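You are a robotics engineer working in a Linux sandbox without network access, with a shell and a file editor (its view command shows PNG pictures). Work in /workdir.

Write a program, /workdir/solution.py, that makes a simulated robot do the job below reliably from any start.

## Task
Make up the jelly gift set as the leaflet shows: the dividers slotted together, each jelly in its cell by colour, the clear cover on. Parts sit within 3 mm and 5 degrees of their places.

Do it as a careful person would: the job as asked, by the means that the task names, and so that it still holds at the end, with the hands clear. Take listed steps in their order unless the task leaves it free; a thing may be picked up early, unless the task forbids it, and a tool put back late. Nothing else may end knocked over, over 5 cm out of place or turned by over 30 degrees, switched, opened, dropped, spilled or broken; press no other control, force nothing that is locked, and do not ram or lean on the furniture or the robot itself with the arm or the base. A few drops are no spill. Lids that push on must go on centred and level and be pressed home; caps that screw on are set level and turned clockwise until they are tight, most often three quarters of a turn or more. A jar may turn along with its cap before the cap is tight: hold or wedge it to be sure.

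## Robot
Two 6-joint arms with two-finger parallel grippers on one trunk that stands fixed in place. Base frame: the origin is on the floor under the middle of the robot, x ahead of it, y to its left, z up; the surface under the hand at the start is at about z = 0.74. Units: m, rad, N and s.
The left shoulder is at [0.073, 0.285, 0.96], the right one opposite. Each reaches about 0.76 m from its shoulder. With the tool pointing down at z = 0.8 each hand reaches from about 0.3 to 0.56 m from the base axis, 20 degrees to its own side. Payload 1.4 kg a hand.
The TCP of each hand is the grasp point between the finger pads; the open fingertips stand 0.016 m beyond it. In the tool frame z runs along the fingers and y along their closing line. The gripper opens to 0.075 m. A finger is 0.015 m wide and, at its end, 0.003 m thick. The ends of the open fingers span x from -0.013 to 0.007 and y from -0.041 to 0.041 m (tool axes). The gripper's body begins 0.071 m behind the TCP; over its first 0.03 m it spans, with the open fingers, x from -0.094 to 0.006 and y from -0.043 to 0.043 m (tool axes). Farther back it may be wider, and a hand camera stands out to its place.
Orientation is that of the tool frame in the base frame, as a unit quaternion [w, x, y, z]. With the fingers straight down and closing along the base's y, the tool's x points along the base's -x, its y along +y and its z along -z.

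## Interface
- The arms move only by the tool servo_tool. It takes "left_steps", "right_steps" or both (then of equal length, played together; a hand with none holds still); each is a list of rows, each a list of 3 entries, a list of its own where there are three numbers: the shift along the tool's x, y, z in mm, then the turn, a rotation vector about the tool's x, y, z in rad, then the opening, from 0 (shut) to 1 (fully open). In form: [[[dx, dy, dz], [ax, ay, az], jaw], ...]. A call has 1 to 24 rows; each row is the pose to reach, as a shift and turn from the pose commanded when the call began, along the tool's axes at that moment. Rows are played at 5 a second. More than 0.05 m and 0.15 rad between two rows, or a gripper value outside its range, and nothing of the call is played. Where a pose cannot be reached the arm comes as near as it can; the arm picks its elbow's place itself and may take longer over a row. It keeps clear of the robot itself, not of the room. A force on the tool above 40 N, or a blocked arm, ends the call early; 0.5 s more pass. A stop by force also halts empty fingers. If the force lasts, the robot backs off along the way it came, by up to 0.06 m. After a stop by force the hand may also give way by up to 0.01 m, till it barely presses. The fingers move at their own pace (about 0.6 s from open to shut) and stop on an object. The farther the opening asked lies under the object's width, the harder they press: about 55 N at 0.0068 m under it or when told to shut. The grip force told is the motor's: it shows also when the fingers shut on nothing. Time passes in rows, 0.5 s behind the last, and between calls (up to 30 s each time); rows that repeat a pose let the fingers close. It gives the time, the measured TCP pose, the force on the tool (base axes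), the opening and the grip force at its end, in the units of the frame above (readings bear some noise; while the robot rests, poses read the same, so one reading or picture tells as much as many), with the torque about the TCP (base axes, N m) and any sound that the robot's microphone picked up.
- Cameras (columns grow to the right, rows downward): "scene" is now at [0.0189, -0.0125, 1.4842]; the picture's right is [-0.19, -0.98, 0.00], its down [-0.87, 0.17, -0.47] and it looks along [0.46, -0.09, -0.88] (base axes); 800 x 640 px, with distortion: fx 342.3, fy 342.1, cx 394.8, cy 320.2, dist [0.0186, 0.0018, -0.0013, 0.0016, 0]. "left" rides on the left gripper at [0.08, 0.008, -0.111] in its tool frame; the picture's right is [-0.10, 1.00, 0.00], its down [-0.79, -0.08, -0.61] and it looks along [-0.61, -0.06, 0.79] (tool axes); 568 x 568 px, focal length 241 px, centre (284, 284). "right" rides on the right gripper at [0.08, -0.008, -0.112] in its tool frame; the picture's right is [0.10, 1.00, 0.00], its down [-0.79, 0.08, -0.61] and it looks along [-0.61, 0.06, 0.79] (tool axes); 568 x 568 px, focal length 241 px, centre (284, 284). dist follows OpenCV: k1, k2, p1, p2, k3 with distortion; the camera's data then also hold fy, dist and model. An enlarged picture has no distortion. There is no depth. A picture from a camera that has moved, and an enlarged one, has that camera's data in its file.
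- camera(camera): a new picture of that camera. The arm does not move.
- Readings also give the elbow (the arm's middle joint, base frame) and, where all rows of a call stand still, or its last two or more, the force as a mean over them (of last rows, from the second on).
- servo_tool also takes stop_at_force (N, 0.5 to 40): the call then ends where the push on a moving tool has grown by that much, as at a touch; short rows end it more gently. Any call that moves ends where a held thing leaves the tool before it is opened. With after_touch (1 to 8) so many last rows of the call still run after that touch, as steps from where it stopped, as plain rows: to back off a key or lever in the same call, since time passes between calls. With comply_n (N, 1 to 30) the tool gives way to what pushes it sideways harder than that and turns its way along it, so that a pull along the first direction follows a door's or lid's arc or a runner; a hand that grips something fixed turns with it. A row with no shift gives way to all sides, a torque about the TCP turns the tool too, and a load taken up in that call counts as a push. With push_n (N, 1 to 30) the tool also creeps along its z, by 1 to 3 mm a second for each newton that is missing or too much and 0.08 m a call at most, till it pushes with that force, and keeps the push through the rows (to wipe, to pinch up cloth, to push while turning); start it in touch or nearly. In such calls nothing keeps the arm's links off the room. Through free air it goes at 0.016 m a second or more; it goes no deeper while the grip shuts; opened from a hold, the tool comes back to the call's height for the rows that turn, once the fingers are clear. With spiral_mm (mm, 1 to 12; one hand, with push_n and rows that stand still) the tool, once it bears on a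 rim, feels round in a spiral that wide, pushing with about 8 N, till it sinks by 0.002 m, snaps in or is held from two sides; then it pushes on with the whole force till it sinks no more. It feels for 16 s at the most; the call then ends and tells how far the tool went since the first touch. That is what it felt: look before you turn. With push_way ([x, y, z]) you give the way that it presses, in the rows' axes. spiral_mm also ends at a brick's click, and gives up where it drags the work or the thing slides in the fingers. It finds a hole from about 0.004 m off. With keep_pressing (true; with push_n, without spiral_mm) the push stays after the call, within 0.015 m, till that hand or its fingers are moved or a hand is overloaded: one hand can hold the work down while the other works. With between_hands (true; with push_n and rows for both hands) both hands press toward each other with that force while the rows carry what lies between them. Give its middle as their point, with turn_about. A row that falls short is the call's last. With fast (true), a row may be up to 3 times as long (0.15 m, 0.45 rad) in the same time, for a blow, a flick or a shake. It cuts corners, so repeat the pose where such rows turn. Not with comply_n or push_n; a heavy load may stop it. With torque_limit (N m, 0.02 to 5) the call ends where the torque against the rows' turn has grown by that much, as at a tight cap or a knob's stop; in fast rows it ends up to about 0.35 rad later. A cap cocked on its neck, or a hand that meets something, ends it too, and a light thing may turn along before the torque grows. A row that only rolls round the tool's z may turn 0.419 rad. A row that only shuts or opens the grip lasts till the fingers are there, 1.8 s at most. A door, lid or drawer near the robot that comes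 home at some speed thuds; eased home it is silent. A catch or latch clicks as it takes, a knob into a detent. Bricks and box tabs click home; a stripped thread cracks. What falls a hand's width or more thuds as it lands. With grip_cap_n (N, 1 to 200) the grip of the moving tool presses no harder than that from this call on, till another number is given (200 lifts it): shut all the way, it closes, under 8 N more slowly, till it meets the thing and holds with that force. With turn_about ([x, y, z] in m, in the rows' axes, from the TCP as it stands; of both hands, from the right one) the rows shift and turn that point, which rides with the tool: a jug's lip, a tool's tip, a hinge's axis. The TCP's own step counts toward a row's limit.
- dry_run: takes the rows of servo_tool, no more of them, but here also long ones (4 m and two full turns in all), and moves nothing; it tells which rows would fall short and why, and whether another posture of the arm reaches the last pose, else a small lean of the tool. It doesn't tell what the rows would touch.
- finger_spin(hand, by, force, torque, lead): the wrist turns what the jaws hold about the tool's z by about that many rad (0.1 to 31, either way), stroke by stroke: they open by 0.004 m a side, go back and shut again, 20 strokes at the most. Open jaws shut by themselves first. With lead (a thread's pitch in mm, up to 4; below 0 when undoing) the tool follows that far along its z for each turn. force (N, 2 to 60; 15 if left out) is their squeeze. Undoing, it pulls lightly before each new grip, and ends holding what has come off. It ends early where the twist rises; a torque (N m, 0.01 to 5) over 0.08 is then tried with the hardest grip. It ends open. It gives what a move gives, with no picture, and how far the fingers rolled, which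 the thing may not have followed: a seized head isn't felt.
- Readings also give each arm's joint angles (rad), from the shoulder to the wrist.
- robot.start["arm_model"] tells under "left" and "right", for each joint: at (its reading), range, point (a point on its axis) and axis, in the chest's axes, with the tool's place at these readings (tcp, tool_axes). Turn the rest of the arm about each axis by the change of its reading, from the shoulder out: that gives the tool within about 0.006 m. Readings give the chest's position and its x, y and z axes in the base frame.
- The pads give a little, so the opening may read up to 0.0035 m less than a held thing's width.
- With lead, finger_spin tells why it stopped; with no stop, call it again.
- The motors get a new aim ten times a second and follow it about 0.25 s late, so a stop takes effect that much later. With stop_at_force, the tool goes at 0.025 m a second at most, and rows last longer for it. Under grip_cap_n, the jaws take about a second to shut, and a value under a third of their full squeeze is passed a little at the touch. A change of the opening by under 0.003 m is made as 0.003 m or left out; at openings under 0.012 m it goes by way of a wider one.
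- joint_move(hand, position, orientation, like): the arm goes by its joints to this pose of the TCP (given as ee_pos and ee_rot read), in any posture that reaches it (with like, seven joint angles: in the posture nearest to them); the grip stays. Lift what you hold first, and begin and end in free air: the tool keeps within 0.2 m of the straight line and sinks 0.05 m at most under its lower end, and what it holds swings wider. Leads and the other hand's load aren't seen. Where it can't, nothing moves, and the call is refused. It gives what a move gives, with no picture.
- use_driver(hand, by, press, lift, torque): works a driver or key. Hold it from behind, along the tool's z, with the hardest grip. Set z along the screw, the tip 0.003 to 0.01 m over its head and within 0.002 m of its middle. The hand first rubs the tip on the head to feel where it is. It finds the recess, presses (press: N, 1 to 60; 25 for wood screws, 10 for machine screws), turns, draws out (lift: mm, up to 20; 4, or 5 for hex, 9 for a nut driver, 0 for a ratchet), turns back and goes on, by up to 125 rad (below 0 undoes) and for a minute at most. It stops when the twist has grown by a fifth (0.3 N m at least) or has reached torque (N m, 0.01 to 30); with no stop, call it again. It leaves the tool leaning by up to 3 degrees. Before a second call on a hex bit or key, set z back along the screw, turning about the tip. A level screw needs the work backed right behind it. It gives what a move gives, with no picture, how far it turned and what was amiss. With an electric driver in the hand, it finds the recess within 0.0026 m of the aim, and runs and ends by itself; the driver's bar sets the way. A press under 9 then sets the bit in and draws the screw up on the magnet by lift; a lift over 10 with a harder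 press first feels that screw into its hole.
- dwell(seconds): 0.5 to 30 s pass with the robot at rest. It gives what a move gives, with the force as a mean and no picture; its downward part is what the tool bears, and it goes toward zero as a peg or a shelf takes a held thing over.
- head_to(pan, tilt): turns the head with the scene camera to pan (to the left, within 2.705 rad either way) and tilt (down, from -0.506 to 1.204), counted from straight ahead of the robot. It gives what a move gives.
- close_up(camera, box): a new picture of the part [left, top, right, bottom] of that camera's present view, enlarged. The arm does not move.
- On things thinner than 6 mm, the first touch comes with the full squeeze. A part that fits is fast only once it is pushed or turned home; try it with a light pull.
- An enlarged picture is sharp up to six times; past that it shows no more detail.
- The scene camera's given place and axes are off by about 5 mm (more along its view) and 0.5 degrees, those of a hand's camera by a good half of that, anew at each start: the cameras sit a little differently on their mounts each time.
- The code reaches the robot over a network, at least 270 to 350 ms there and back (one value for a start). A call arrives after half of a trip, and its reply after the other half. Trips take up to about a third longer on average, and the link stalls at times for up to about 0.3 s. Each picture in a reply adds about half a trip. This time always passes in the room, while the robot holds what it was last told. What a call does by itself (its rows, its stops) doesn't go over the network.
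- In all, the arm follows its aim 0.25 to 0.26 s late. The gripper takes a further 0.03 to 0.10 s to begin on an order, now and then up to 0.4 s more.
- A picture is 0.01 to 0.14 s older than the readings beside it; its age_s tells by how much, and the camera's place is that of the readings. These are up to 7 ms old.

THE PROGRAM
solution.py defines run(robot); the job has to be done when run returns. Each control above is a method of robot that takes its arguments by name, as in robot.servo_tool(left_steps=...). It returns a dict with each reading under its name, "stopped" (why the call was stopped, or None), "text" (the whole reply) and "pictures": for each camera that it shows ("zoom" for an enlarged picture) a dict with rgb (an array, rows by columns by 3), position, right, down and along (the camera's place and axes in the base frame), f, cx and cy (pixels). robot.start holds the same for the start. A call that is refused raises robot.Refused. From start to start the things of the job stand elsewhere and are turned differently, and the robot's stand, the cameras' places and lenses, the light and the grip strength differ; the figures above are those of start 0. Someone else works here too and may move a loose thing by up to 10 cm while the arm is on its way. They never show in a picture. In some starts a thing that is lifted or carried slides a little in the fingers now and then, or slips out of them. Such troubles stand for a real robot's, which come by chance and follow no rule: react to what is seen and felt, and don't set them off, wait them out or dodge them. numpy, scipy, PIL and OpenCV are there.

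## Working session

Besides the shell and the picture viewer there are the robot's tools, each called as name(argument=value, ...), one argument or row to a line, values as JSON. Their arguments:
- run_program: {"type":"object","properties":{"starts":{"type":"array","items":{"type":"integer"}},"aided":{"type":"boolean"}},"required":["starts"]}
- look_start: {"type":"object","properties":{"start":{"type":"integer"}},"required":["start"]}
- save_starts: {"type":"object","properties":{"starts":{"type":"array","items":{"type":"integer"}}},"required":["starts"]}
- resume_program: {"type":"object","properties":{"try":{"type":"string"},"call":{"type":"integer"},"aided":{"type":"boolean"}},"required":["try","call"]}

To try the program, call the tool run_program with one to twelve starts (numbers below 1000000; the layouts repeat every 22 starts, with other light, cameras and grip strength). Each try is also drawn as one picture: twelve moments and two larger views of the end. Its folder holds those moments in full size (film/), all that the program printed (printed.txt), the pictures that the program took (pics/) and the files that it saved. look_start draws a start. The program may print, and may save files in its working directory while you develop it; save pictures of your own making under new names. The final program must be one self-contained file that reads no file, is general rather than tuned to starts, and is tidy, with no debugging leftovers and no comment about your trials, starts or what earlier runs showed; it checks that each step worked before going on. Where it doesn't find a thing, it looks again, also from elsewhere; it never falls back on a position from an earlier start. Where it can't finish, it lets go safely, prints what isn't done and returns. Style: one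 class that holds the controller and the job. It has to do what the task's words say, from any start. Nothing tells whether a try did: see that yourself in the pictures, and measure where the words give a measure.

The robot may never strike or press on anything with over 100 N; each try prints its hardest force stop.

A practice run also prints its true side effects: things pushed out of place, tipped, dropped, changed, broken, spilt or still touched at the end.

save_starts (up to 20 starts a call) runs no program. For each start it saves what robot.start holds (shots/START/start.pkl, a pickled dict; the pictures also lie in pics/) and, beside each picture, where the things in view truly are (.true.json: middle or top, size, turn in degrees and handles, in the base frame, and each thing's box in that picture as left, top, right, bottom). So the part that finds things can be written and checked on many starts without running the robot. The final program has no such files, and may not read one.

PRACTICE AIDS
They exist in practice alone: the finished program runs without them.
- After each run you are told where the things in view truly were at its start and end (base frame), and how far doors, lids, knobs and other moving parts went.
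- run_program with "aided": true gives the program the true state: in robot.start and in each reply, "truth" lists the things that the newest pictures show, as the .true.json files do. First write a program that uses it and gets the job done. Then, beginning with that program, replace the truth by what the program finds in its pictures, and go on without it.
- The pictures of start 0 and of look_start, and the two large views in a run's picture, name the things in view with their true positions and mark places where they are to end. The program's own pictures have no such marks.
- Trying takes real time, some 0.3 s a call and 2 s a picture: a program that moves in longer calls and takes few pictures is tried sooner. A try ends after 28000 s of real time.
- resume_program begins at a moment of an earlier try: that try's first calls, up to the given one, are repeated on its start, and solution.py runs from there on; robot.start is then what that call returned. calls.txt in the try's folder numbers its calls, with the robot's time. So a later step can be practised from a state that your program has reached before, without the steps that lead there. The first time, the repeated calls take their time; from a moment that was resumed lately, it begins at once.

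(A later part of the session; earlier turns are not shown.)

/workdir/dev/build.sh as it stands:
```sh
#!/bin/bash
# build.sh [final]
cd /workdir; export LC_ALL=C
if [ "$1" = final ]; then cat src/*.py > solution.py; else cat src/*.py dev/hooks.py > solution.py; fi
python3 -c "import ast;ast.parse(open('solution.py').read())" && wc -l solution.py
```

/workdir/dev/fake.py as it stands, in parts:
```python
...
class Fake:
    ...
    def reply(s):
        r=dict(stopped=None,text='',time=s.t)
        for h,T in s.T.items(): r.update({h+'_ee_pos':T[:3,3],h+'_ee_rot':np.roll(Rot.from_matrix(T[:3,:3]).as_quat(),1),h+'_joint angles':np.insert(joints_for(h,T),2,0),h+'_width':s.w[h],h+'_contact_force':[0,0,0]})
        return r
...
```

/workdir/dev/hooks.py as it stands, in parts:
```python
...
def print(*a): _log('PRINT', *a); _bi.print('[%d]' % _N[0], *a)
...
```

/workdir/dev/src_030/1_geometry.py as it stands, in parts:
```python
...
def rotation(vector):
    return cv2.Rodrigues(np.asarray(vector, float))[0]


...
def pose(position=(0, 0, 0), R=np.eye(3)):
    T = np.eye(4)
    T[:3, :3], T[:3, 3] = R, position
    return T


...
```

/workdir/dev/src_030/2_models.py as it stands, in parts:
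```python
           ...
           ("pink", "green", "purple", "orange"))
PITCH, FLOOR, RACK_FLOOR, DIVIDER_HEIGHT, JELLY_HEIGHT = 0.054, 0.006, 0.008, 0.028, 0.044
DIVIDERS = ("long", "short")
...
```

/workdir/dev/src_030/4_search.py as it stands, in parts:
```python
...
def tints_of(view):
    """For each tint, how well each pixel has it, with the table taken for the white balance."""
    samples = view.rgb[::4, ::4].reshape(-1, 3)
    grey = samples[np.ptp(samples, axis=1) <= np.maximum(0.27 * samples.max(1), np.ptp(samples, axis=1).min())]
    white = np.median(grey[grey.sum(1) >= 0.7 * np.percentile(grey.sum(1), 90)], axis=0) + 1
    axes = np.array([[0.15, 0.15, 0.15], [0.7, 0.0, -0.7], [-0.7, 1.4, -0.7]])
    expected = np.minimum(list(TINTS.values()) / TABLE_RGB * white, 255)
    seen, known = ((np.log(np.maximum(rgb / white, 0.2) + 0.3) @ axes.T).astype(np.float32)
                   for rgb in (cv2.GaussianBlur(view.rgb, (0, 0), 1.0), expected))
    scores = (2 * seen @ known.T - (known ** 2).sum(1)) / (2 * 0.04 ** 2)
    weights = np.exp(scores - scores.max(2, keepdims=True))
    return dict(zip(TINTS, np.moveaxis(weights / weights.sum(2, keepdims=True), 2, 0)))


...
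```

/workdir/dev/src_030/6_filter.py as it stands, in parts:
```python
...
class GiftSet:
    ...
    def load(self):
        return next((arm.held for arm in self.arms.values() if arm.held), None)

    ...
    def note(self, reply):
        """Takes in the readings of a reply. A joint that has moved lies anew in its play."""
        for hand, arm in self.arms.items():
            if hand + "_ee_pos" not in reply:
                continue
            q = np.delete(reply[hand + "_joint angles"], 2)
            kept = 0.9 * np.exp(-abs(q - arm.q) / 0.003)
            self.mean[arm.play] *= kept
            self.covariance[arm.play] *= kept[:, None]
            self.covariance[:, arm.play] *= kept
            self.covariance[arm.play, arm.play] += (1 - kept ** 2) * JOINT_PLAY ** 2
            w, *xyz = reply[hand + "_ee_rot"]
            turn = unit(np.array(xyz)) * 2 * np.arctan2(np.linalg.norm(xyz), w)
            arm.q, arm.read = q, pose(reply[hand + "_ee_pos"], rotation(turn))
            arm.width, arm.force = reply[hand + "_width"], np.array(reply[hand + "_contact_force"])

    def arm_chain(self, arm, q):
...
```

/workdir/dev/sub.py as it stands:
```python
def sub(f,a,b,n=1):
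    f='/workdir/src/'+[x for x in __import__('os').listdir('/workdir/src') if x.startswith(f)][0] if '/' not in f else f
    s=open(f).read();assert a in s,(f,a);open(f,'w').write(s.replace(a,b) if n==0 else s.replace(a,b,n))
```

```bash
cd /workdir && cat > /tmp/e5.py <<'EOF'
exec(open('dev/sub.py').read())
sub('2','PITCH, FLOOR, RACK_FLOOR, DIVIDER_HEIGHT, JELLY_HEIGHT = 0.054, 0.006, 0.008, 0.028, 0.044','PITCH, FLOOR, RACK_FLOOR, JELLY_HEIGHT = 0.054, 0.006, 0.008, 0.044')
sub('6','''            arm.q, arm.read = q, pose(reply[hand + "_ee_pos"], rotation(turn))
            arm.width, arm.force = reply[hand + "_width"], np.array(reply[hand + "_contact_force"])
''','''            arm.q, arm.read, arm.width = q, pose(reply[hand + "_ee_pos"], rotation(turn)), reply[hand + "_width"]
''')
sub('4','''    """For each tint, how well each pixel has it, with the table taken for the white balance."""''','''    """For each tint, how well each pixel has it. The table gives the white balance; glare makes lids pale."""''')
EOF
python3 /tmp/e5.py; dev/build.sh final; python3 dev/same.py runs/030_start98 | tail -3; python3 - <<'EOF'
import pickle,glob,numpy as np
for d in sorted(glob.glob('/workdir/runs/030_*')):
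    R=pickle.load(open(d+'/rec.pkl','rb'));last=None
    for j,(n,k,r) in enumerate(R):
        c=[t for t in r.get('truth') or [] if 'cover' in t['name']]
        if c and r['pictures']: last=(j,c[0])
    tray=[t for n,k,r in R for t in (r.get('truth') or []) if 'tray' in t['name']][-1]
    print(d[-3:],len(R)-last[0],np.round(np.subtract(last[1]['centre'],tray['centre']),3),last[1]['yaw']-tray['yaw'],last[1]['tilt'],last[1]['foot_top_z'])
EOF
```

```text
1514 solution.py
the orange doesn't come up: stopped in row 6 (right hand): the held thing left the tool; the commanded pose is now the measured one
The gift set is made up.
replayed 544 of 544, worst 0.0000Traceback (most recent call last):
  File "<stdin>", line 8, in <module>
TypeError: 'NoneType' object is not subscriptable
```

```bash
cd /workdir && python3 - <<'EOF'
import pickle,glob,numpy as np,collections
for d in sorted(glob.glob('/workdir/runs/030_*')):
    R=pickle.load(open(d+'/rec.pkl','rb'));last=None
    for j,(n,k,r) in enumerate(R):
        c=[t for t in r.get('truth') or [] if not any(w in t['name'] for w in('jelly','divider','tray'))]
        c=[t for t in c if t['size'][0]>.2 and t['size'][2]<.09 and t['size'][2]>.04]
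        if c and r['pictures']: last=(j,c[0])
    if not last: print(d[-3:],'none');continue
    tray=[t for n,k,r in R for t in (r.get('truth') or []) if 'tray' in t['name']][-1]
    print(d[-3:],last[1]['name'],len(R)-last[0],np.round(np.subtract(last[1]['centre'],tray['centre']),3),last[1]['yaw']-tray['yaw'],last[1]['tilt'],last[1]['foot_top_z'])
EOF
ls runs/030_start98 runs/030_start98/film
```

```text
100 none
t86 none
t90 none
t91 none
t92 none
t93 none
t94 none
t95 none
t96 none
t97 none
t98 none
t99 none
runs/030_start98:
calls.txt
film
film.png
log.txt
pics
printed.txt
rec.pkl
solution.py

runs/030_start98/film:
00_0s.png
01_42s.png
02_67s.png
03_104s.png
04_155s.png
05_225s.png
06_284s.png
07_399s.png
08_554s.png
09_725s.png
10_805s.png
11_938s.png
```

```bash
cd /workdir && grep -n "WAY cover" -A45 runs/030_start98/log.txt | grep "see\|FIT\|SURVEY" | tail -6 | cut -c1-120; ls runs/030_start98/pics/*.png | sed 's/.*\///' | sort -n | tail -8 | tr '\n' ' '; python3 - <<'EOF'
import cv2,glob,os,numpy as np
f=sorted(glob.glob('/workdir/runs/030_start98/pics/*.png'),key=lambda f:int(os.path.basename(f).split('_')[0]))[-6:-3]
ims=[cv2.imread(x) for x in f];ims=[cv2.resize(i,(int(i.shape[1]*560/i.shape[0]),560)) for i in ims]
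os.system('rm -f /workdir/v/a.png');cv2.imwrite('/workdir/v/a.png',np.hstack(ims))
EOF
```

```text
592-529  911s    see srl tr72/63/95 co*79/84/23
596-533  916s    see srl tr71/67/83 co*81/60/80 re'34
601-537  921s    see srl tr68/80/90 co*75/78/76 or'33 re'28 re'38
606-540  928s    see l tr93 co'86
607-540  928s   FIT co 0.05(-0.0 -0.1 -0.1)0.2 
610-544  936s SURVEY missing []
585_zoom.png 586_zoom.png 588_left.png 589_zoom.png 590_zoom.png 593_left.png 596_zoom.png 597_zoom.png 
```

View /workdir/v/a.png

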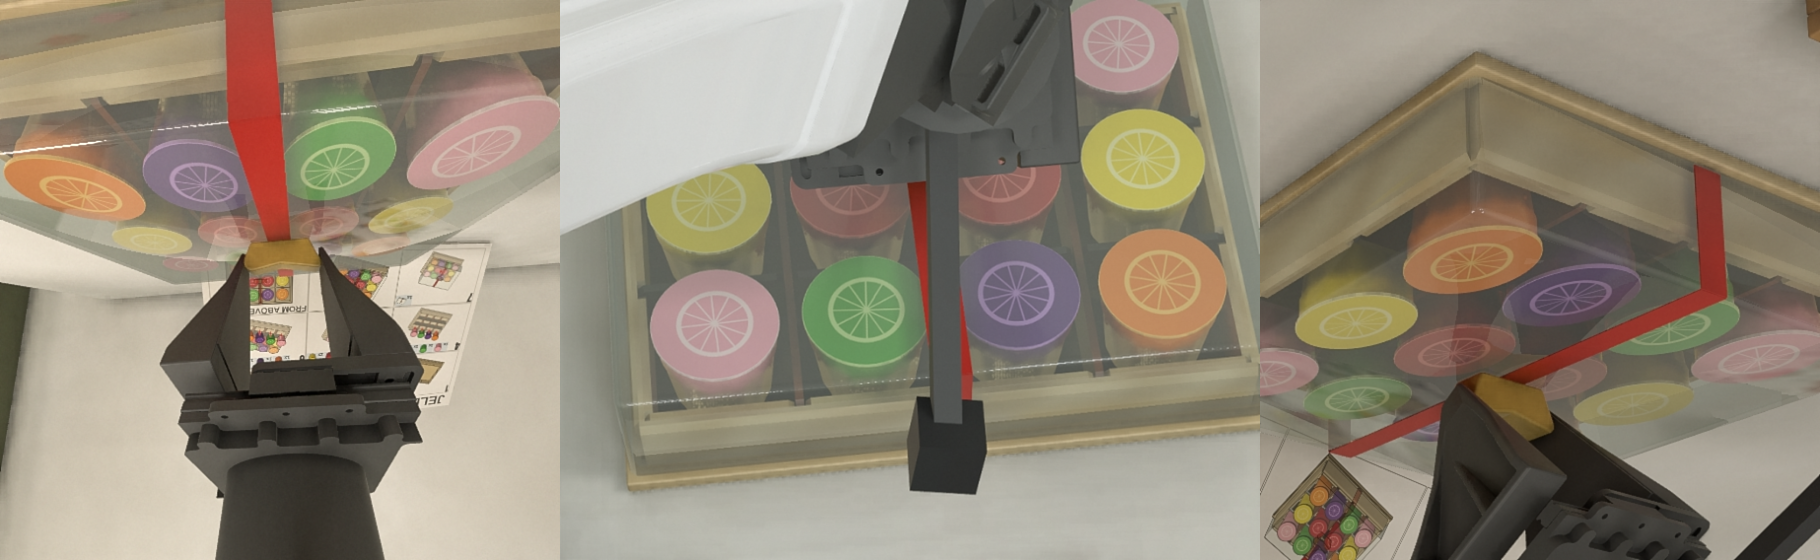

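run_program(
  starts=[1000,1001,1002,1003,1004,1005,1006,1007,1008,1009,1010,1011],
)

```text
start 1000: the program ran to its end; ended at 807 s after 478 calls; force stops 0; side effects: none; picture: runs/031_start1000/film.png
truly, at the start (base frame, m): wooden gift tray middle [0.509, -0.066, 0.757], turned -90.0 degrees; long divider middle [0.3, -0.058, 0.762], turned -88.0 degrees; long divider middle [0.336, -0.057, 0.762], turned -88.0 degrees; short divider middle [0.315, 0.152, 0.762], turned -90.0 degrees; short divider middle [0.351, 0.152, 0.762], turned -90.0 degrees; short divider middle [0.387, 0.153, 0.762], turned -90.0 degrees; orange jelly middle [0.309, -0.308, 0.762], turned -87.0 degrees; purple jelly middle [0.336, -0.209, 0.762], turned -84.0 degrees; green jelly middle [0.517, -0.228, 0.762], turned 177.0 degrees; pink jelly middle [0.346, -0.411, 0.762], turned -156.0 degrees; yellow jelly middle [0.668, -0.374, 0.762], turned 65.0 degrees; red jelly middle [0.65, -0.299, 0.762], turned 24.0 degrees; red jelly middle [0.377, -0.301, 0.762], turned -2.0 degrees; yellow jelly middle [0.542, -0.387, 0.762], turned -89.0 degrees; pink jelly middle [0.441, -0.237, 0.762], turned -85.0 degrees; green jelly middle [0.426, -0.466, 0.762], turned -110.0 degrees
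truly, at the end (base frame, m): wooden gift tray middle [0.507, -0.066, 0.757], turned -90.0 degrees; long divider middle [0.48, -0.066, 0.76], turned -90.0 degrees; long divider middle [0.535, -0.066, 0.76], turned -90.0 degrees; short divider middle [0.508, -0.012, 0.76], turned 180.0 degrees; short divider middle [0.508, -0.066, 0.76], turned 180.0 degrees; short divider middle [0.507, -0.12, 0.76], turned 180.0 degrees; orange jelly middle [0.562, 0.015, 0.768], turned -109.0 degrees; purple jelly middle [0.453, -0.092, 0.768], turned -122.0 degrees; green jelly middle [0.454, -0.039, 0.768], turned -146.0 degrees; pink jelly middle [0.454, 0.015, 0.768], turned 91.0 degrees; yellow jelly middle [0.507, -0.148, 0.768], turned 118.0 degrees; red jelly middle [0.507, -0.094, 0.768], turned 69.0 degrees; red jelly middle [0.508, -0.038, 0.768], turned 110.0 degrees; yellow jelly middle [0.506, 0.014, 0.768], turned -37.0 degrees; pink jelly middle [0.561, -0.147, 0.768], turned -10.0 degrees; green jelly middle [0.561, -0.094, 0.768], turned -72.0 degrees
The gift set is made up.

start 1001: the program ran to its end; ended at 843 s after 501 calls; force stops 0; side effects: none; picture: runs/031_start1001/film.png
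truly, at the start (base frame, m): wooden gift tray middle [0.536, -0.053, 0.757], turned -18.0 degrees; long divider middle [0.304, -0.025, 0.762], turned -96.0 degrees; long divider middle [0.34, -0.029, 0.762], turned -96.0 degrees; short divider middle [0.283, 0.21, 0.762], turned -92.0 degrees; short divider middle [0.319, 0.209, 0.762], turned -92.0 degrees; short divider middle [0.355, 0.208, 0.762], turned -92.0 degrees; orange jelly middle [0.324, -0.318, 0.762], turned -82.0 degrees; purple jelly middle [0.322, -0.226, 0.762], turned -113.0 degrees; green jelly middle [0.608, -0.276, 0.762], turned 122.0 degrees; pink jelly middle [0.318, -0.424, 0.762], turned -94.0 degrees; yellow jelly middle [0.684, -0.313, 0.762], turned 1.0 degrees; red jelly middle [0.532, -0.312, 0.762], turned -69.0 degrees; red jelly middle [0.457, -0.481, 0.762], turned -126.0 degrees; yellow jelly middle [0.456, -0.397, 0.762], turned -92.0 degrees; pink jelly middle [0.453, -0.239, 0.762], turned 0.0 degrees; green jelly middle [0.387, -0.419, 0.762], turned 92.0 degrees
truly, at the end (base frame, m): wooden gift tray middle [0.533, -0.054, 0.757], turned -18.0 degrees; long divider middle [0.525, -0.08, 0.76], turned 162.0 degrees; long divider middle [0.541, -0.029, 0.76], turned -18.0 degrees; short divider middle [0.585, -0.071, 0.76], turned -108.0 degrees; short divider middle [0.533, -0.054, 0.76], turned -108.0 degrees; short divider middle [0.482, -0.038, 0.76], turned -108.0 degrees; orange jelly middle [0.593, -0.131, 0.768], turned -122.0 degrees; purple jelly middle [0.543, -0.113, 0.768], turned -176.0 degrees; green jelly middle [0.491, -0.098, 0.768], turned 149.0 degrees; pink jelly middle [0.44, -0.081, 0.768], turned 38.0 degrees; yellow jelly middle [0.455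, -0.03, 0.768], turned 28.0 degrees; red jelly middle [0.507, -0.046, 0.768], turned -42.0 degrees; red jelly middle [0.559, -0.063, 0.768], turned -77.0 degrees; yellow jelly middle [0.61, -0.079, 0.768], turned 3.0 degrees; pink jelly middle [0.626, -0.028, 0.768], turned 64.0 degrees; green jelly middle [0.574, -0.012, 0.768], turned 82.0 degrees
The gift set is made up.

start 1002: the program ran to its end; ended at 897 s after 503 calls; force stops 0; side effects: none; picture: runs/031_start1002/film.png
truly, at the start (base frame, m): wooden gift tray middle [0.524, -0.079, 0.757], turned -93.0 degrees; long divider middle [0.316, -0.011, 0.762], turned -75.0 degrees; long divider middle [0.351, -0.001, 0.762], turned -75.0 degrees; short divider middle [0.279, 0.246, 0.762], turned -92.0 degrees; short divider middle [0.315, 0.245, 0.762], turned -92.0 degrees; short divider middle [0.351, 0.244, 0.762], turned -92.0 degrees; orange jelly middle [0.322, -0.311, 0.762], turned -27.0 degrees; purple jelly middle [0.343, -0.206, 0.762], turned -66.0 degrees; green jelly middle [0.534, -0.252, 0.762], turned -101.0 degrees; pink jelly middle [0.324, -0.388, 0.762], turned 105.0 degrees; yellow jelly middle [0.627, -0.433, 0.762], turned -33.0 degrees; red jelly middle [0.652, -0.314, 0.762], turned -71.0 degrees; red jelly middle [0.447, -0.491, 0.762], turned -71.0 degrees; yellow jelly middle [0.5, -0.413, 0.762], turned 3.0 degrees; pink jelly middle [0.467, -0.256, 0.762], turned -94.0 degrees; green jelly middle [0.366, -0.5, 0.762], turned -2.0 degrees
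truly, at the end (base frame, m): wooden gift tray middle [0.525, -0.08, 0.757], turned -93.0 degrees; long divider middle [0.552, -0.081, 0.76], turned -93.0 degrees; long divider middle [0.498, -0.078, 0.76], turned -93.0 degrees; short divider middle [0.528, -0.026, 0.76], turned 177.0 degrees; short divider middle [0.525, -0.08, 0.76], turned 177.0 degrees; short divider middle [0.522, -0.133, 0.76], turned 177.0 degrees; orange jelly middle [0.467, -0.157, 0.768], turned -68.0 degrees; purple jelly middle [0.47, -0.103, 0.768], turned 28.0 degrees; green jelly middle [0.577, -0.109, 0.768], turned -60.0 degrees; pink jelly middle [0.475, 0.005, 0.768], turned -27.0 degrees; yellow jelly middle [0.52, -0.161, 0.768], turned 22.0 degrees; red jelly middle [0.524, -0.105, 0.768], turned -30.0 degrees; red jelly middle [0.526, -0.053, 0.768], turned -15.0 degrees; yellow jelly middle [0.528, 0.001, 0.768], turned 36.0 degrees; pink jelly middle [0.574, -0.163, 0.768], turned -23.0 degrees; green jelly middle [0.472, -0.05, 0.768], turned 76.0 degrees
The gift set is made up.

start 1003: the program ran to its end; ended at 963 s after 567 calls; force stops 0; side effects: none; picture: runs/031_start1003/film.png
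truly, at the start (base frame, m): wooden gift tray middle [0.633, -0.082, 0.757], turned 90.0 degrees; long divider middle [0.42, -0.052, 0.762], turned -116.0 degrees; long divider middle [0.452, -0.068, 0.762], turned -116.0 degrees; short divider middle [0.349, 0.166, 0.762], turned -75.0 degrees; short divider middle [0.384, 0.175, 0.762], turned -75.0 degrees; short divider middle [0.419, 0.184, 0.762], turned -75.0 degrees; orange jelly middle [0.414, -0.365, 0.762], turned -73.0 degrees; purple jelly middle [0.386, -0.236, 0.762], turned -89.0 degrees; green jelly middle [0.66, -0.253, 0.762], turned 4.0 degrees; pink jelly middle [0.345, -0.385, 0.762], turned 169.0 degrees; yellow jelly middle [0.595, -0.475, 0.762], turned 64.0 degrees; red jelly middle [0.588, -0.288, 0.762], turned -101.0 degrees; red jelly middle [0.42, -0.467, 0.762], turned -28.0 degrees; yellow jelly middle [0.511, -0.503, 0.762], turned -103.0 degrees; pink jelly middle [0.503, -0.275, 0.762], turned -98.0 degrees; green jelly middle [0.441, -0.549, 0.762], turned 168.0 degrees
truly, at the end (base frame, m): wooden gift tray middle [0.598, -0.066, 0.757], turned 66.0 degrees; long divider middle [0.573, -0.055, 0.76], turned -114.0 degrees; long divider middle [0.623, -0.077, 0.76], turned -114.0 degrees; short divider middle [0.598, -0.066, 0.76], turned 156.0 degrees; short divider middle [0.576, -0.116, 0.76], turned 156.0 degrees; short divider middle [0.62, -0.017, 0.76], turned -24.0 degrees; orange jelly middle [0.516, -0.118, 0.768], turned -44.0 degrees; purple jelly middle [0.539, -0.07, 0.768], turned -143.0 degrees; green jelly middle [0.56, -0.021, 0.768], turned 20.0 degrees; pink jelly middle [0.581, 0.029, 0.768], turned 138.0 degrees; yellow jelly middle [0.631, 0.006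, 0.768], turned 108.0 degrees; red jelly middle [0.608, -0.042, 0.768], turned -80.0 degrees; red jelly middle [0.587, -0.091, 0.768], turned 68.0 degrees; yellow jelly middle [0.564, -0.141, 0.768], turned -60.0 degrees; pink jelly middle [0.614, -0.162, 0.768], turned -115.0 degrees; green jelly middle [0.638, -0.112, 0.768], turned -104.0 degrees
the green is not where it should be
The gift set is made up.

start 1004: the program ran to its end; ended at 895 s after 501 calls; force stops 0; side effects: none; picture: runs/031_start1004/film.png
truly, at the start (base frame, m): wooden gift tray middle [0.537, -0.103, 0.757], turned -90.0 degrees; long divider middle [0.308, -0.03, 0.762], turned -69.0 degrees; long divider middle [0.341, -0.017, 0.762], turned -69.0 degrees; short divider middle [0.322, 0.207, 0.762], turned -88.0 degrees; short divider middle [0.358, 0.209, 0.762], turned -88.0 degrees; short divider middle [0.394, 0.21, 0.762], turned -88.0 degrees; orange jelly middle [0.294, -0.367, 0.762], turned -76.0 degrees; purple jelly middle [0.332, -0.272, 0.762], turned 109.0 degrees; green jelly middle [0.51, -0.32, 0.762], turned -117.0 degrees; pink jelly middle [0.321, -0.461, 0.762], turned -83.0 degrees; yellow jelly middle [0.538, -0.455, 0.762], turned -79.0 degrees; red jelly middle [0.641, -0.402, 0.762], turned -66.0 degrees; red jelly middle [0.431, -0.541, 0.762], turned -103.0 degrees; yellow jelly middle [0.442, -0.461, 0.762], turned -111.0 degrees; pink jelly middle [0.426, -0.294, 0.762], turned -100.0 degrees; green jelly middle [0.353, -0.544, 0.762], turned -99.0 degrees
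truly, at the end (base frame, m): wooden gift tray middle [0.536, -0.104, 0.757], turned -90.0 degrees; long divider middle [0.563, -0.104, 0.76], turned 90.0 degrees; long divider middle [0.509, -0.104, 0.76], turned -90.0 degrees; short divider middle [0.536, -0.05, 0.76], turned -180.0 degrees; short divider middle [0.537, -0.104, 0.76], turned 180.0 degrees; short divider middle [0.537, -0.158, 0.76], turned -180.0 degrees; orange jelly middle [0.59, -0.024, 0.768], turned -84.0 degrees; purple jelly middle [0.482, -0.131, 0.768], turned 71.0 degrees; green jelly middle [0.59, -0.131, 0.768], turned -35.0 degrees; pink jelly middle [0.483, -0.023, 0.768], turned 7.0 degrees; yellow jelly middle [0.536, -0.184, 0.768], turned -19.0 degrees; red jelly middle [0.537, -0.132, 0.768], turned -14.0 degrees; red jelly middle [0.536, -0.078, 0.768], turned 9.0 degrees; yellow jelly middle [0.536, -0.024, 0.768], turned -36.0 degrees; pink jelly middle [0.59, -0.185, 0.768], turned -108.0 degrees; green jelly middle [0.482, -0.078, 0.768], turned -32.0 degrees
The gift set is made up.

start 1005: the program ran to its end; ended at 1034 s after 577 calls; force stops 0; side effects: none; picture: runs/031_start1005/film.png
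truly, at the start (base frame, m): wooden gift tray middle [0.491, -0.043, 0.757], turned -93.0 degrees; long divider middle [0.312, -0.037, 0.762], turned -89.0 degrees; long divider middle [0.348, -0.036, 0.762], turned -89.0 degrees; short divider middle [0.287, 0.269, 0.762], turned -84.0 degrees; short divider middle [0.323, 0.273, 0.762], turned -84.0 degrees; short divider middle [0.359, 0.277, 0.762], turned -84.0 degrees; orange jelly middle [0.413, -0.327, 0.762], turned -89.0 degrees; purple jelly middle [0.329, -0.266, 0.762], turned 20.0 degrees; green jelly middle [0.648, -0.113, 0.762], turned 178.0 degrees; pink jelly middle [0.324, -0.362, 0.762], turned -65.0 degrees; yellow jelly middle [0.708, -0.414, 0.762], turned 139.0 degrees; red jelly middle [0.641, -0.251, 0.762], turned 2.0 degrees; red jelly middle [0.425, -0.499, 0.762], turned -104.0 degrees; yellow jelly middle [0.447, -0.416, 0.762], turned -92.0 degrees; pink jelly middle [0.479, -0.232, 0.762], turned 64.0 degrees; green jelly middle [0.344, -0.445, 0.762], turned -108.0 degrees
truly, at the end (base frame, m): wooden gift tray middle [0.492, -0.046, 0.757], turned -92.0 degrees; long divider middle [0.465, -0.045, 0.76], turned -92.0 degrees; long divider middle [0.519, -0.047, 0.76], turned -92.0 degrees; short divider middle [0.492, -0.047, 0.76], turned -2.0 degrees; short divider middle [0.494, 0.007, 0.76], turned -2.0 degrees; short divider middle [0.49, -0.1, 0.76], turned -2.0 degrees; orange jelly middle [0.549, 0.031, 0.768], turned 20.0 degrees; purple jelly middle [0.438, -0.07, 0.768], turned -10.0 degrees; green jelly middle [0.438, -0.017, 0.768], turned -155.0 degrees; pink jelly middle [0.542, -0.13, 0.768], turned -98.0 degrees; yellow jelly middle [0.489, -0.126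, 0.768], turned -165.0 degrees; red jelly middle [0.491, -0.074, 0.768], turned 43.0 degrees; red jelly middle [0.492, -0.02, 0.768], turned -83.0 degrees; yellow jelly middle [0.494, 0.033, 0.768], turned 2.0 degrees; pink jelly middle [0.442, 0.037, 0.768], turned -75.0 degrees; green jelly middle [0.545, -0.076, 0.768], turned 31.0 degrees
the purple doesn't come up: stopped in row 4 (right hand): the held thing left the tool; the commanded pose is now the measured one
The gift set is made up.

start 1006: the program ran to its end; ended at 930 s after 503 calls; force stops 0; side effects: none; picture: runs/031_start1006/film.png
truly, at the start (base frame, m): wooden gift tray middle [0.602, -0.032, 0.757], turned -84.0 degrees; long divider middle [0.332, -0.036, 0.762], turned -88.0 degrees; long divider middle [0.368, -0.034, 0.762], turned -88.0 degrees; short divider middle [0.365, 0.178, 0.762], turned -87.0 degrees; short divider middle [0.401, 0.18, 0.762], turned -87.0 degrees; short divider middle [0.437, 0.182, 0.762], turned -87.0 degrees; orange jelly middle [0.352, -0.303, 0.762], turned -23.0 degrees; purple jelly middle [0.381, -0.217, 0.762], turned 19.0 degrees; green jelly middle [0.613, -0.231, 0.762], turned -139.0 degrees; pink jelly middle [0.396, -0.389, 0.762], turned -97.0 degrees; yellow jelly middle [0.692, -0.287, 0.762], turned -114.0 degrees; red jelly middle [0.748, -0.378, 0.762], turned 3.0 degrees; red jelly middle [0.491, -0.509, 0.762], turned 10.0 degrees; yellow jelly middle [0.511, -0.414, 0.762], turned -65.0 degrees; pink jelly middle [0.454, -0.215, 0.762], turned -76.0 degrees; green jelly middle [0.407, -0.519, 0.762], turned -55.0 degrees
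truly, at the end (base frame, m): wooden gift tray middle [0.567, -0.026, 0.757], turned -109.0 degrees; long divider middle [0.542, -0.017, 0.76], turned -109.0 degrees; long divider middle [0.593, -0.034, 0.76], turned -109.0 degrees; short divider middle [0.585, 0.026, 0.76], turned -19.0 degrees; short divider middle [0.567, -0.025, 0.76], turned -19.0 degrees; short divider middle [0.55, -0.077, 0.76], turned -19.0 degrees; orange jelly middle [0.491, -0.085, 0.768], turned -63.0 degrees; purple jelly middle [0.508, -0.033, 0.768], turned -22.0 degrees; green jelly middle [0.526, 0.016, 0.768], turned -120.0 degrees; pink jelly middle [0.544, 0.069, 0.768], turned 5.0 degrees; yellow jelly middle [0.541, -0.103, 0.768], turned -87.0 degrees; red jelly middle [0.558, -0.051, 0.768], turned 45.0 degrees; red jelly middle [0.576, 0.0, 0.768], turned 59.0 degrees; yellow jelly middle [0.594, 0.052, 0.768], turned 7.0 degrees; pink jelly middle [0.592, -0.12, 0.768], turned -20.0 degrees; green jelly middle [0.611, -0.069, 0.768], turned -43.0 degrees
The gift set is made up.

start 1007: the program ran to its end; ended at 883 s after 493 calls; force stops 0; side effects: none; picture: runs/031_start1007/film.png
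truly, at the start (base frame, m): wooden gift tray middle [0.52, -0.135, 0.757], turned -83.0 degrees; long divider middle [0.338, -0.051, 0.762], turned -96.0 degrees; long divider middle [0.374, -0.054, 0.762], turned -96.0 degrees; short divider middle [0.286, 0.167, 0.762], turned -94.0 degrees; short divider middle [0.322, 0.165, 0.762], turned -94.0 degrees; short divider middle [0.358, 0.162, 0.762], turned -94.0 degrees; orange jelly middle [0.366, -0.422, 0.762], turned -76.0 degrees; purple jelly middle [0.339, -0.257, 0.762], turned -95.0 degrees; green jelly middle [0.635, -0.341, 0.762], turned -43.0 degrees; pink jelly middle [0.299, -0.499, 0.762], turned -79.0 degrees; yellow jelly middle [0.626, -0.507, 0.762], turned 60.0 degrees; red jelly middle [0.552, -0.366, 0.762], turned -164.0 degrees; red jelly middle [0.455, -0.595, 0.762], turned -153.0 degrees; yellow jelly middle [0.505, -0.521, 0.762], turned -2.0 degrees; pink jelly middle [0.393, -0.344, 0.762], turned -108.0 degrees; green jelly middle [0.432, -0.498, 0.762], turned -124.0 degrees
truly, at the end (base frame, m): wooden gift tray middle [0.518, -0.136, 0.757], turned -83.0 degrees; long divider middle [0.545, -0.132, 0.76], turned 97.0 degrees; long divider middle [0.492, -0.139, 0.76], turned -83.0 degrees; short divider middle [0.512, -0.082, 0.76], turned -173.0 degrees; short divider middle [0.519, -0.136, 0.76], turned -173.0 degrees; short divider middle [0.525, -0.189, 0.76], turned -173.0 degrees; orange jelly middle [0.56, -0.049, 0.768], turned -68.0 degrees; purple jelly middle [0.468, -0.169, 0.768], turned -125.0 degrees; green jelly middle [0.462, -0.116, 0.768], turned 21.0 degrees; pink jelly middle [0.455, -0.061, 0.768], turned -11.0 degrees; yellow jelly middle [0.528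, -0.217, 0.768], turned 135.0 degrees; red jelly middle [0.522, -0.163, 0.768], turned -104.0 degrees; red jelly middle [0.515, -0.109, 0.768], turned -63.0 degrees; yellow jelly middle [0.508, -0.055, 0.768], turned 51.0 degrees; pink jelly middle [0.582, -0.21, 0.768], turned 12.0 degrees; green jelly middle [0.576, -0.157, 0.768], turned -34.0 degrees
the green is not where it should be
The gift set is made up.

start 1008: the program ran to its end; ended at 865 s after 490 calls; force stops 0; side effects: none; picture: runs/031_start1008/film.png
truly, at the start (base frame, m): wooden gift tray middle [0.551, -0.011, 0.757], turned -94.0 degrees; long divider middle [0.354, -0.042, 0.762], turned -99.0 degrees; long divider middle [0.39, -0.048, 0.762], turned -99.0 degrees; short divider middle [0.348, 0.253, 0.762], turned -81.0 degrees; short divider middle [0.383, 0.258, 0.762], turned -81.0 degrees; short divider middle [0.419, 0.264, 0.762], turned -81.0 degrees; orange jelly middle [0.349, -0.28, 0.762], turned -104.0 degrees; purple jelly middle [0.388, -0.206, 0.762], turned -95.0 degrees; green jelly middle [0.701, -0.226, 0.762], turned 111.0 degrees; pink jelly middle [0.421, -0.395, 0.762], turned -105.0 degrees; yellow jelly middle [0.697, -0.336, 0.762], turned -154.0 degrees; red jelly middle [0.611, -0.197, 0.762], turned -69.0 degrees; red jelly middle [0.584, -0.326, 0.762], turned -117.0 degrees; yellow jelly middle [0.504, -0.382, 0.762], turned -58.0 degrees; pink jelly middle [0.53, -0.196, 0.762], turned 162.0 degrees; green jelly middle [0.341, -0.397, 0.762], turned -65.0 degrees
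truly, at the end (base frame, m): wooden gift tray middle [0.517, 0.007, 0.757], turned -101.0 degrees; long divider middle [0.491, 0.013, 0.76], turned -101.0 degrees; long divider middle [0.544, 0.003, 0.76], turned -101.0 degrees; short divider middle [0.528, 0.06, 0.76], turned -11.0 degrees; short divider middle [0.518, 0.008, 0.76], turned -11.0 degrees; short divider middle [0.507, -0.045, 0.76], turned -11.0 degrees; orange jelly middle [0.449, -0.061, 0.768], turned 79.0 degrees; purple jelly middle [0.459, -0.008, 0.768], turned 5.0 degrees; green jelly middle [0.468, 0.044, 0.768], turned 136.0 degrees; pink jelly middle [0.479, 0.097, 0.768], turned -116.0 degrees; yellow jelly middle [0.502, -0.072, 0.768], turned -113.0 degrees; red jelly middle [0.512, -0.02, 0.768], turned -44.0 degrees; red jelly middle [0.522, 0.033, 0.768], turned -99.0 degrees; yellow jelly middle [0.532, 0.086, 0.768], turned -55.0 degrees; pink jelly middle [0.555, -0.082, 0.768], turned 179.0 degrees; green jelly middle [0.565, -0.028, 0.768], turned -76.0 degrees
The gift set is made up.

start 1009: the program ran to its end; ended at 914 s after 526 calls; force stops 0; side effects: none; picture: runs/031_start1009/film.png
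truly, at the start (base frame, m): wooden gift tray middle [0.488, -0.059, 0.757], turned -83.0 degrees; long divider middle [0.267, -0.043, 0.762], turned -111.0 degrees; long divider middle [0.301, -0.056, 0.762], turned -111.0 degrees; short divider middle [0.247, 0.238, 0.762], turned -107.0 degrees; short divider middle [0.282, 0.227, 0.762], turned -107.0 degrees; short divider middle [0.316, 0.217, 0.762], turned -107.0 degrees; orange jelly middle [0.314, -0.311, 0.762], turned -97.0 degrees; purple jelly middle [0.299, -0.206, 0.762], turned 70.0 degrees; green jelly middle [0.57, -0.318, 0.762], turned 176.0 degrees; pink jelly middle [0.259, -0.403, 0.762], turned 57.0 degrees; yellow jelly middle [0.484, -0.484, 0.762], turned -176.0 degrees; red jelly middle [0.501, -0.235, 0.762], turned -91.0 degrees; red jelly middle [0.402, -0.495, 0.762], turned -179.0 degrees; yellow jelly middle [0.348, -0.404, 0.762], turned -145.0 degrees; pink jelly middle [0.381, -0.25, 0.762], turned -101.0 degrees; green jelly middle [0.264, -0.478, 0.762], turned 178.0 degrees
truly, at the end (base frame, m): wooden gift tray middle [0.486, -0.06, 0.757], turned -83.0 degrees; long divider middle [0.459, -0.063, 0.76], turned -83.0 degrees; long divider middle [0.513, -0.056, 0.76], turned -83.0 degrees; short divider middle [0.486, -0.06, 0.76], turned -173.0 degrees; short divider middle [0.493, -0.113, 0.76], turned -173.0 degrees; short divider middle [0.479, -0.006, 0.76], turned -173.0 degrees; orange jelly middle [0.529, 0.028, 0.768], turned -111.0 degrees; purple jelly middle [0.435, -0.094, 0.768], turned 19.0 degrees; green jelly middle [0.543, -0.079, 0.768], turned -124.0 degrees; pink jelly middle [0.422, 0.014, 0.768], turned -115.0 degrees; yellow jelly middle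 [0.495, -0.14, 0.768], turned -104.0 degrees; red jelly middle [0.489, -0.086, 0.768], turned -46.0 degrees; red jelly middle [0.483, -0.033, 0.768], turned -97.0 degrees; yellow jelly middle [0.476, 0.02, 0.768], turned -152.0 degrees; pink jelly middle [0.55, -0.132, 0.768], turned -116.0 degrees; green jelly middle [0.429, -0.039, 0.768], turned -163.0 degrees
the yellow is not where it should be
the cover doesn't come up: stopped in row 6 (left hand): the held thing left the tool; the commanded pose is now the measured one
The gift set is made up.

start 1010: the program ran to its end; ended at 908 s after 524 calls; force stops 0; side effects: none; picture: runs/031_start1010/film.png
truly, at the start (base frame, m): wooden gift tray middle [0.533, 0.014, 0.757], turned -93.0 degrees; long divider middle [0.312, -0.032, 0.762], turned -106.0 degrees; long divider middle [0.346, -0.041, 0.762], turned -106.0 degrees; short divider middle [0.295, 0.307, 0.762], turned -94.0 degrees; short divider middle [0.331, 0.304, 0.762], turned -94.0 degrees; short divider middle [0.367, 0.301, 0.762], turned -94.0 degrees; orange jelly middle [0.291, -0.221, 0.762], turned -89.0 degrees; purple jelly middle [0.365, -0.194, 0.762], turned -86.0 degrees; green jelly middle [0.628, -0.194, 0.762], turned 42.0 degrees; pink jelly middle [0.334, -0.307, 0.762], turned -55.0 degrees; yellow jelly middle [0.634, -0.3, 0.762], turned -135.0 degrees; red jelly middle [0.539, -0.291, 0.762], turned -66.0 degrees; red jelly middle [0.372, -0.387, 0.762], turned -98.0 degrees; yellow jelly middle [0.446, -0.365, 0.762], turned -55.0 degrees; pink jelly middle [0.544, -0.182, 0.762], turned -93.0 degrees; green jelly middle [0.357, -0.468, 0.762], turned -35.0 degrees
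truly, at the end (base frame, m): wooden gift tray middle [0.501, 0.026, 0.757], turned -92.0 degrees; long divider middle [0.528, 0.025, 0.76], turned -92.0 degrees; long divider middle [0.474, 0.027, 0.76], turned -92.0 degrees; short divider middle [0.503, 0.08, 0.76], turned 178.0 degrees; short divider middle [0.501, 0.027, 0.76], turned 178.0 degrees; short divider middle [0.499, -0.027, 0.76], turned 178.0 degrees; orange jelly middle [0.558, 0.105, 0.768], turned -70.0 degrees; purple jelly middle [0.556, 0.052, 0.768], turned -74.0 degrees; green jelly middle [0.448, 0.054, 0.768], turned 77.0 degrees; pink jelly middle [0.45, 0.107, 0.768], turned -81.0 degrees; yellow jelly middle [0.498, -0.056, 0.768], turned -93.0 degrees; red jelly middle [0.502, 0.052, 0.768], turned -54.0 degrees; red jelly middle [0.5, -0.001, 0.768], turned -108.0 degrees; yellow jelly middle [0.505, 0.107, 0.768], turned -59.0 degrees; pink jelly middle [0.551, -0.057, 0.768], turned -67.0 degrees; green jelly middle [0.554, -0.004, 0.768], turned -23.0 degrees
the cover is not where it should be
The gift set is made up.

start 1011: the program ran to its end; ended at 915 s after 508 calls; force stops 0; side effects: none; picture: runs/031_start1011/film.png
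truly, at the start (base frame, m): wooden gift tray middle [0.488, -0.037, 0.757], turned -85.0 degrees; long divider middle [0.298, -0.066, 0.762], turned -82.0 degrees; long divider middle [0.334, -0.061, 0.762], turned -82.0 degrees; short divider middle [0.301, 0.213, 0.762], turned -84.0 degrees; short divider middle [0.337, 0.217, 0.762], turned -84.0 degrees; short divider middle [0.373, 0.22, 0.762], turned -84.0 degrees; orange jelly middle [0.362, -0.326, 0.762], turned 146.0 degrees; purple jelly middle [0.328, -0.243, 0.762], turned 32.0 degrees; green jelly middle [0.649, -0.248, 0.762], turned 177.0 degrees; pink jelly middle [0.284, -0.401, 0.762], turned -92.0 degrees; yellow jelly middle [0.648, -0.42, 0.762], turned 170.0 degrees; red jelly middle [0.542, -0.333, 0.762], turned 142.0 degrees; red jelly middle [0.427, -0.497, 0.762], turned -100.0 degrees; yellow jelly middle [0.511, -0.418, 0.762], turned -130.0 degrees; pink jelly middle [0.448, -0.235, 0.762], turned 30.0 degrees; green jelly middle [0.311, -0.483, 0.762], turned -112.0 degrees
truly, at the end (base frame, m): wooden gift tray middle [0.486, -0.037, 0.757], turned -86.0 degrees; long divider middle [0.459, -0.039, 0.76], turned -86.0 degrees; long divider middle [0.513, -0.035, 0.76], turned -86.0 degrees; short divider middle [0.49, -0.091, 0.76], turned -176.0 degrees; short divider middle [0.486, -0.038, 0.76], turned 4.0 degrees; short divider middle [0.482, 0.017, 0.76], turned 4.0 degrees; orange jelly middle [0.533, 0.047, 0.768], turned 136.0 degrees; purple jelly middle [0.435, -0.069, 0.768], turned 58.0 degrees; green jelly middle [0.43, -0.016, 0.768], turned -141.0 degrees; pink jelly middle [0.426, 0.039, 0.768], turned 108.0 degrees; yellow jelly middle [0.492, -0.118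, 0.768], turned -126.0 degrees; red jelly middle [0.488, -0.064, 0.768], turned -161.0 degrees; red jelly middle [0.484, -0.011, 0.768], turned -21.0 degrees; yellow jelly middle [0.48, 0.042, 0.768], turned -73.0 degrees; pink jelly middle [0.545, -0.114, 0.768], turned 35.0 degrees; green jelly middle [0.541, -0.061, 0.768], turned -93.0 degrees
The gift set is made up.
```

```bash
cd /workdir && ls runs/031_start1000; cat runs/031_start1000/printed.txt | head -5; tail -3 runs/031_start1000/calls.txt; ls runs/031_start1000/pics | sort -n | tail -5
cat > dev/end.txt <<'EOF'
1000 507 -66 -90|L 480 -66 535 -66|S 508 -12 508 -66 507 -120|O 562 15|P 453 -92|G 454 -39 561 -94|K 454 15 561 -147|Y 507 -148 506 14|R 507 -94 508 -38
1001 533 -54 -18|L 525 -80 541 -29|S 585 -71 533 -54 482 -38|O 593 -131|P 543 -113|G 491 -98 574 -12|K 440 -81 626 -28|Y 455 -30 610 -79|R 507 -46 559 -63
1002 525 -80 -93|L 552 -81 498 -78|S 528 -26 525 -80 522 -133|O 467 -157|P 470 -103|G 577 -109 472 -50|K 475 5 574 -163|Y 520 -161 528 1|R 524 -105 526 -53
1003 598 -66 66|L 573 -55 623 -77|S 598 -66 576 -116 620 -17|O 516 -118|P 539 -70|G 560 -21 638 -112|K 581 29 614 -162|Y 631 6 564 -141|R 608 -42 587 -91
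1004 536 -104 -90|L 563 -104 509 -104|S 536 -50 537 -104 537 -158|O 590 -24|P 482 -131|G 590 -131 482 -78|K 483 -23 590 -185|Y 536 -184 536 -24|R 537 -132 536 -78
1005 492 -46 -92|L 465 -45 519 -47|S 492 -47 494 7 490 -100|O 549 31|P 438 -70|G 438 -17 545 -76|K 542 -130 442 37|Y 489 -126 494 33|R 491 -74 492 -20
1006 567 -26 -109|L 542 -17 593 -34|S 585 26 567 -25 550 -77|O 491 -85|P 508 -33|G 526 16 611 -69|K 544 69 592 -120|Y 541 -103 594 52|R 558 -51 576 0
1007 518 -136 -83|L 545 -132 492 -139|S 512 -82 519 -136 525 -189|O 560 -49|P 468 -169|G 462 -116 576 -157|K 455 -61 582 -210|Y 528 -217 508 -55|R 522 -163 515 -109
1008 517 7 -101|L 491 13 544 3|S 528 60 518 8 507 -45|O 449 -61|P 459 -8|G 468 44 565 -28|K 479 97 555 -82|Y 502 -72 532 86|R 512 -20 522 33
1009 486 -60 -83|L 459 -63 513 -56|S 486 -60 493 -113 479 -6|O 529 28|P 435 -94|G 543 -79 429 -39|K 422 14 550 -132|Y 495 -140 476 20|R 489 -86 483 -33
1010 501 26 -92|L 528 25 474 27|S 503 80 501 27 499 -27|O 558 105|P 556 52|G 448 54 554 -4|K 450 107 551 -57|Y 498 -56 505 107|R 502 52 500 -1
1011 486 -37 -86|L 459 -39 513 -35|S 490 -91 486 -38 482 17|O 533 47|P 435 -69|G 430 -16 541 -61|K 426 39 545 -114|Y 492 -118 480 42|R 488 -64 484 -11
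EOF
cat > dev/end.py <<'EOF'
import numpy as np
pl=[(c,(j-1.5)*54,(1-i)*54) for i,r in enumerate(("OPGK","YRRY","KGPO")) for j,c in enumerate(r)]+[('L',0,y) for y in(27,-27)]+[('S',x,0) for x in(-54,0,54)]
for l in open('/workdir/dev/end.txt'):
    h,*ps=l.split('|');n,x,y,a=map(int,h.split());a=np.radians(a);M=np.array([[np.cos(a),np.sin(a)],[-np.sin(a),np.cos(a)]]);E={}
    for p in ps:
        k,*v=p.split()
        for q in np.reshape(list(map(int,v)),(-1,2)):
            q=M@(q-(x,y));c=min((c for c in pl if c[0]==k),key=lambda c:np.linalg.norm(q-c[1:]));E[c]=np.linalg.norm(q-c[1:])
    print(n,len(E),'places; worst jelly %.1f divider %.1f'%(max(e for c,e in E.items() if c[0] not in'LS'),max(e for c,e in E.items() if c[0] in'LS')))
EOF
python3 dev/end.py
```

```text
calls.txt
film
film.png
pics
printed.txt
solution.py
The gift set is made up.
476 805.5 s servo_tool
477 805.8 s close_up
478 806.2 s close_up
525_left.png
528_zoom.json
528_zoom.png
529_zoom.json
529_zoom.png
1000 15 places; worst jelly 1.4 divider 1.0
1001 15 places; worst jelly 1.7 divider 0.8
1002 15 places; worst jelly 2.0 divider 0.9
1003 15 places; worst jelly 2.0 divider 0.7
1004 15 places; worst jelly 1.4 divider 1.0
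1005 15 places; worst jelly 2.1 divider 1.0
1006 15 places; worst jelly 1.9 divider 1.0
1007 15 places; worst jelly 1.7 divider 1.0
1008 15 places; worst jelly 1.8 divider 1.4
1009 15 places; worst jelly 1.9 divider 0.7
1010 15 places; worst jelly 1.8 divider 1.0
1011 15 places; worst jelly 2.2 divider 1.0
```

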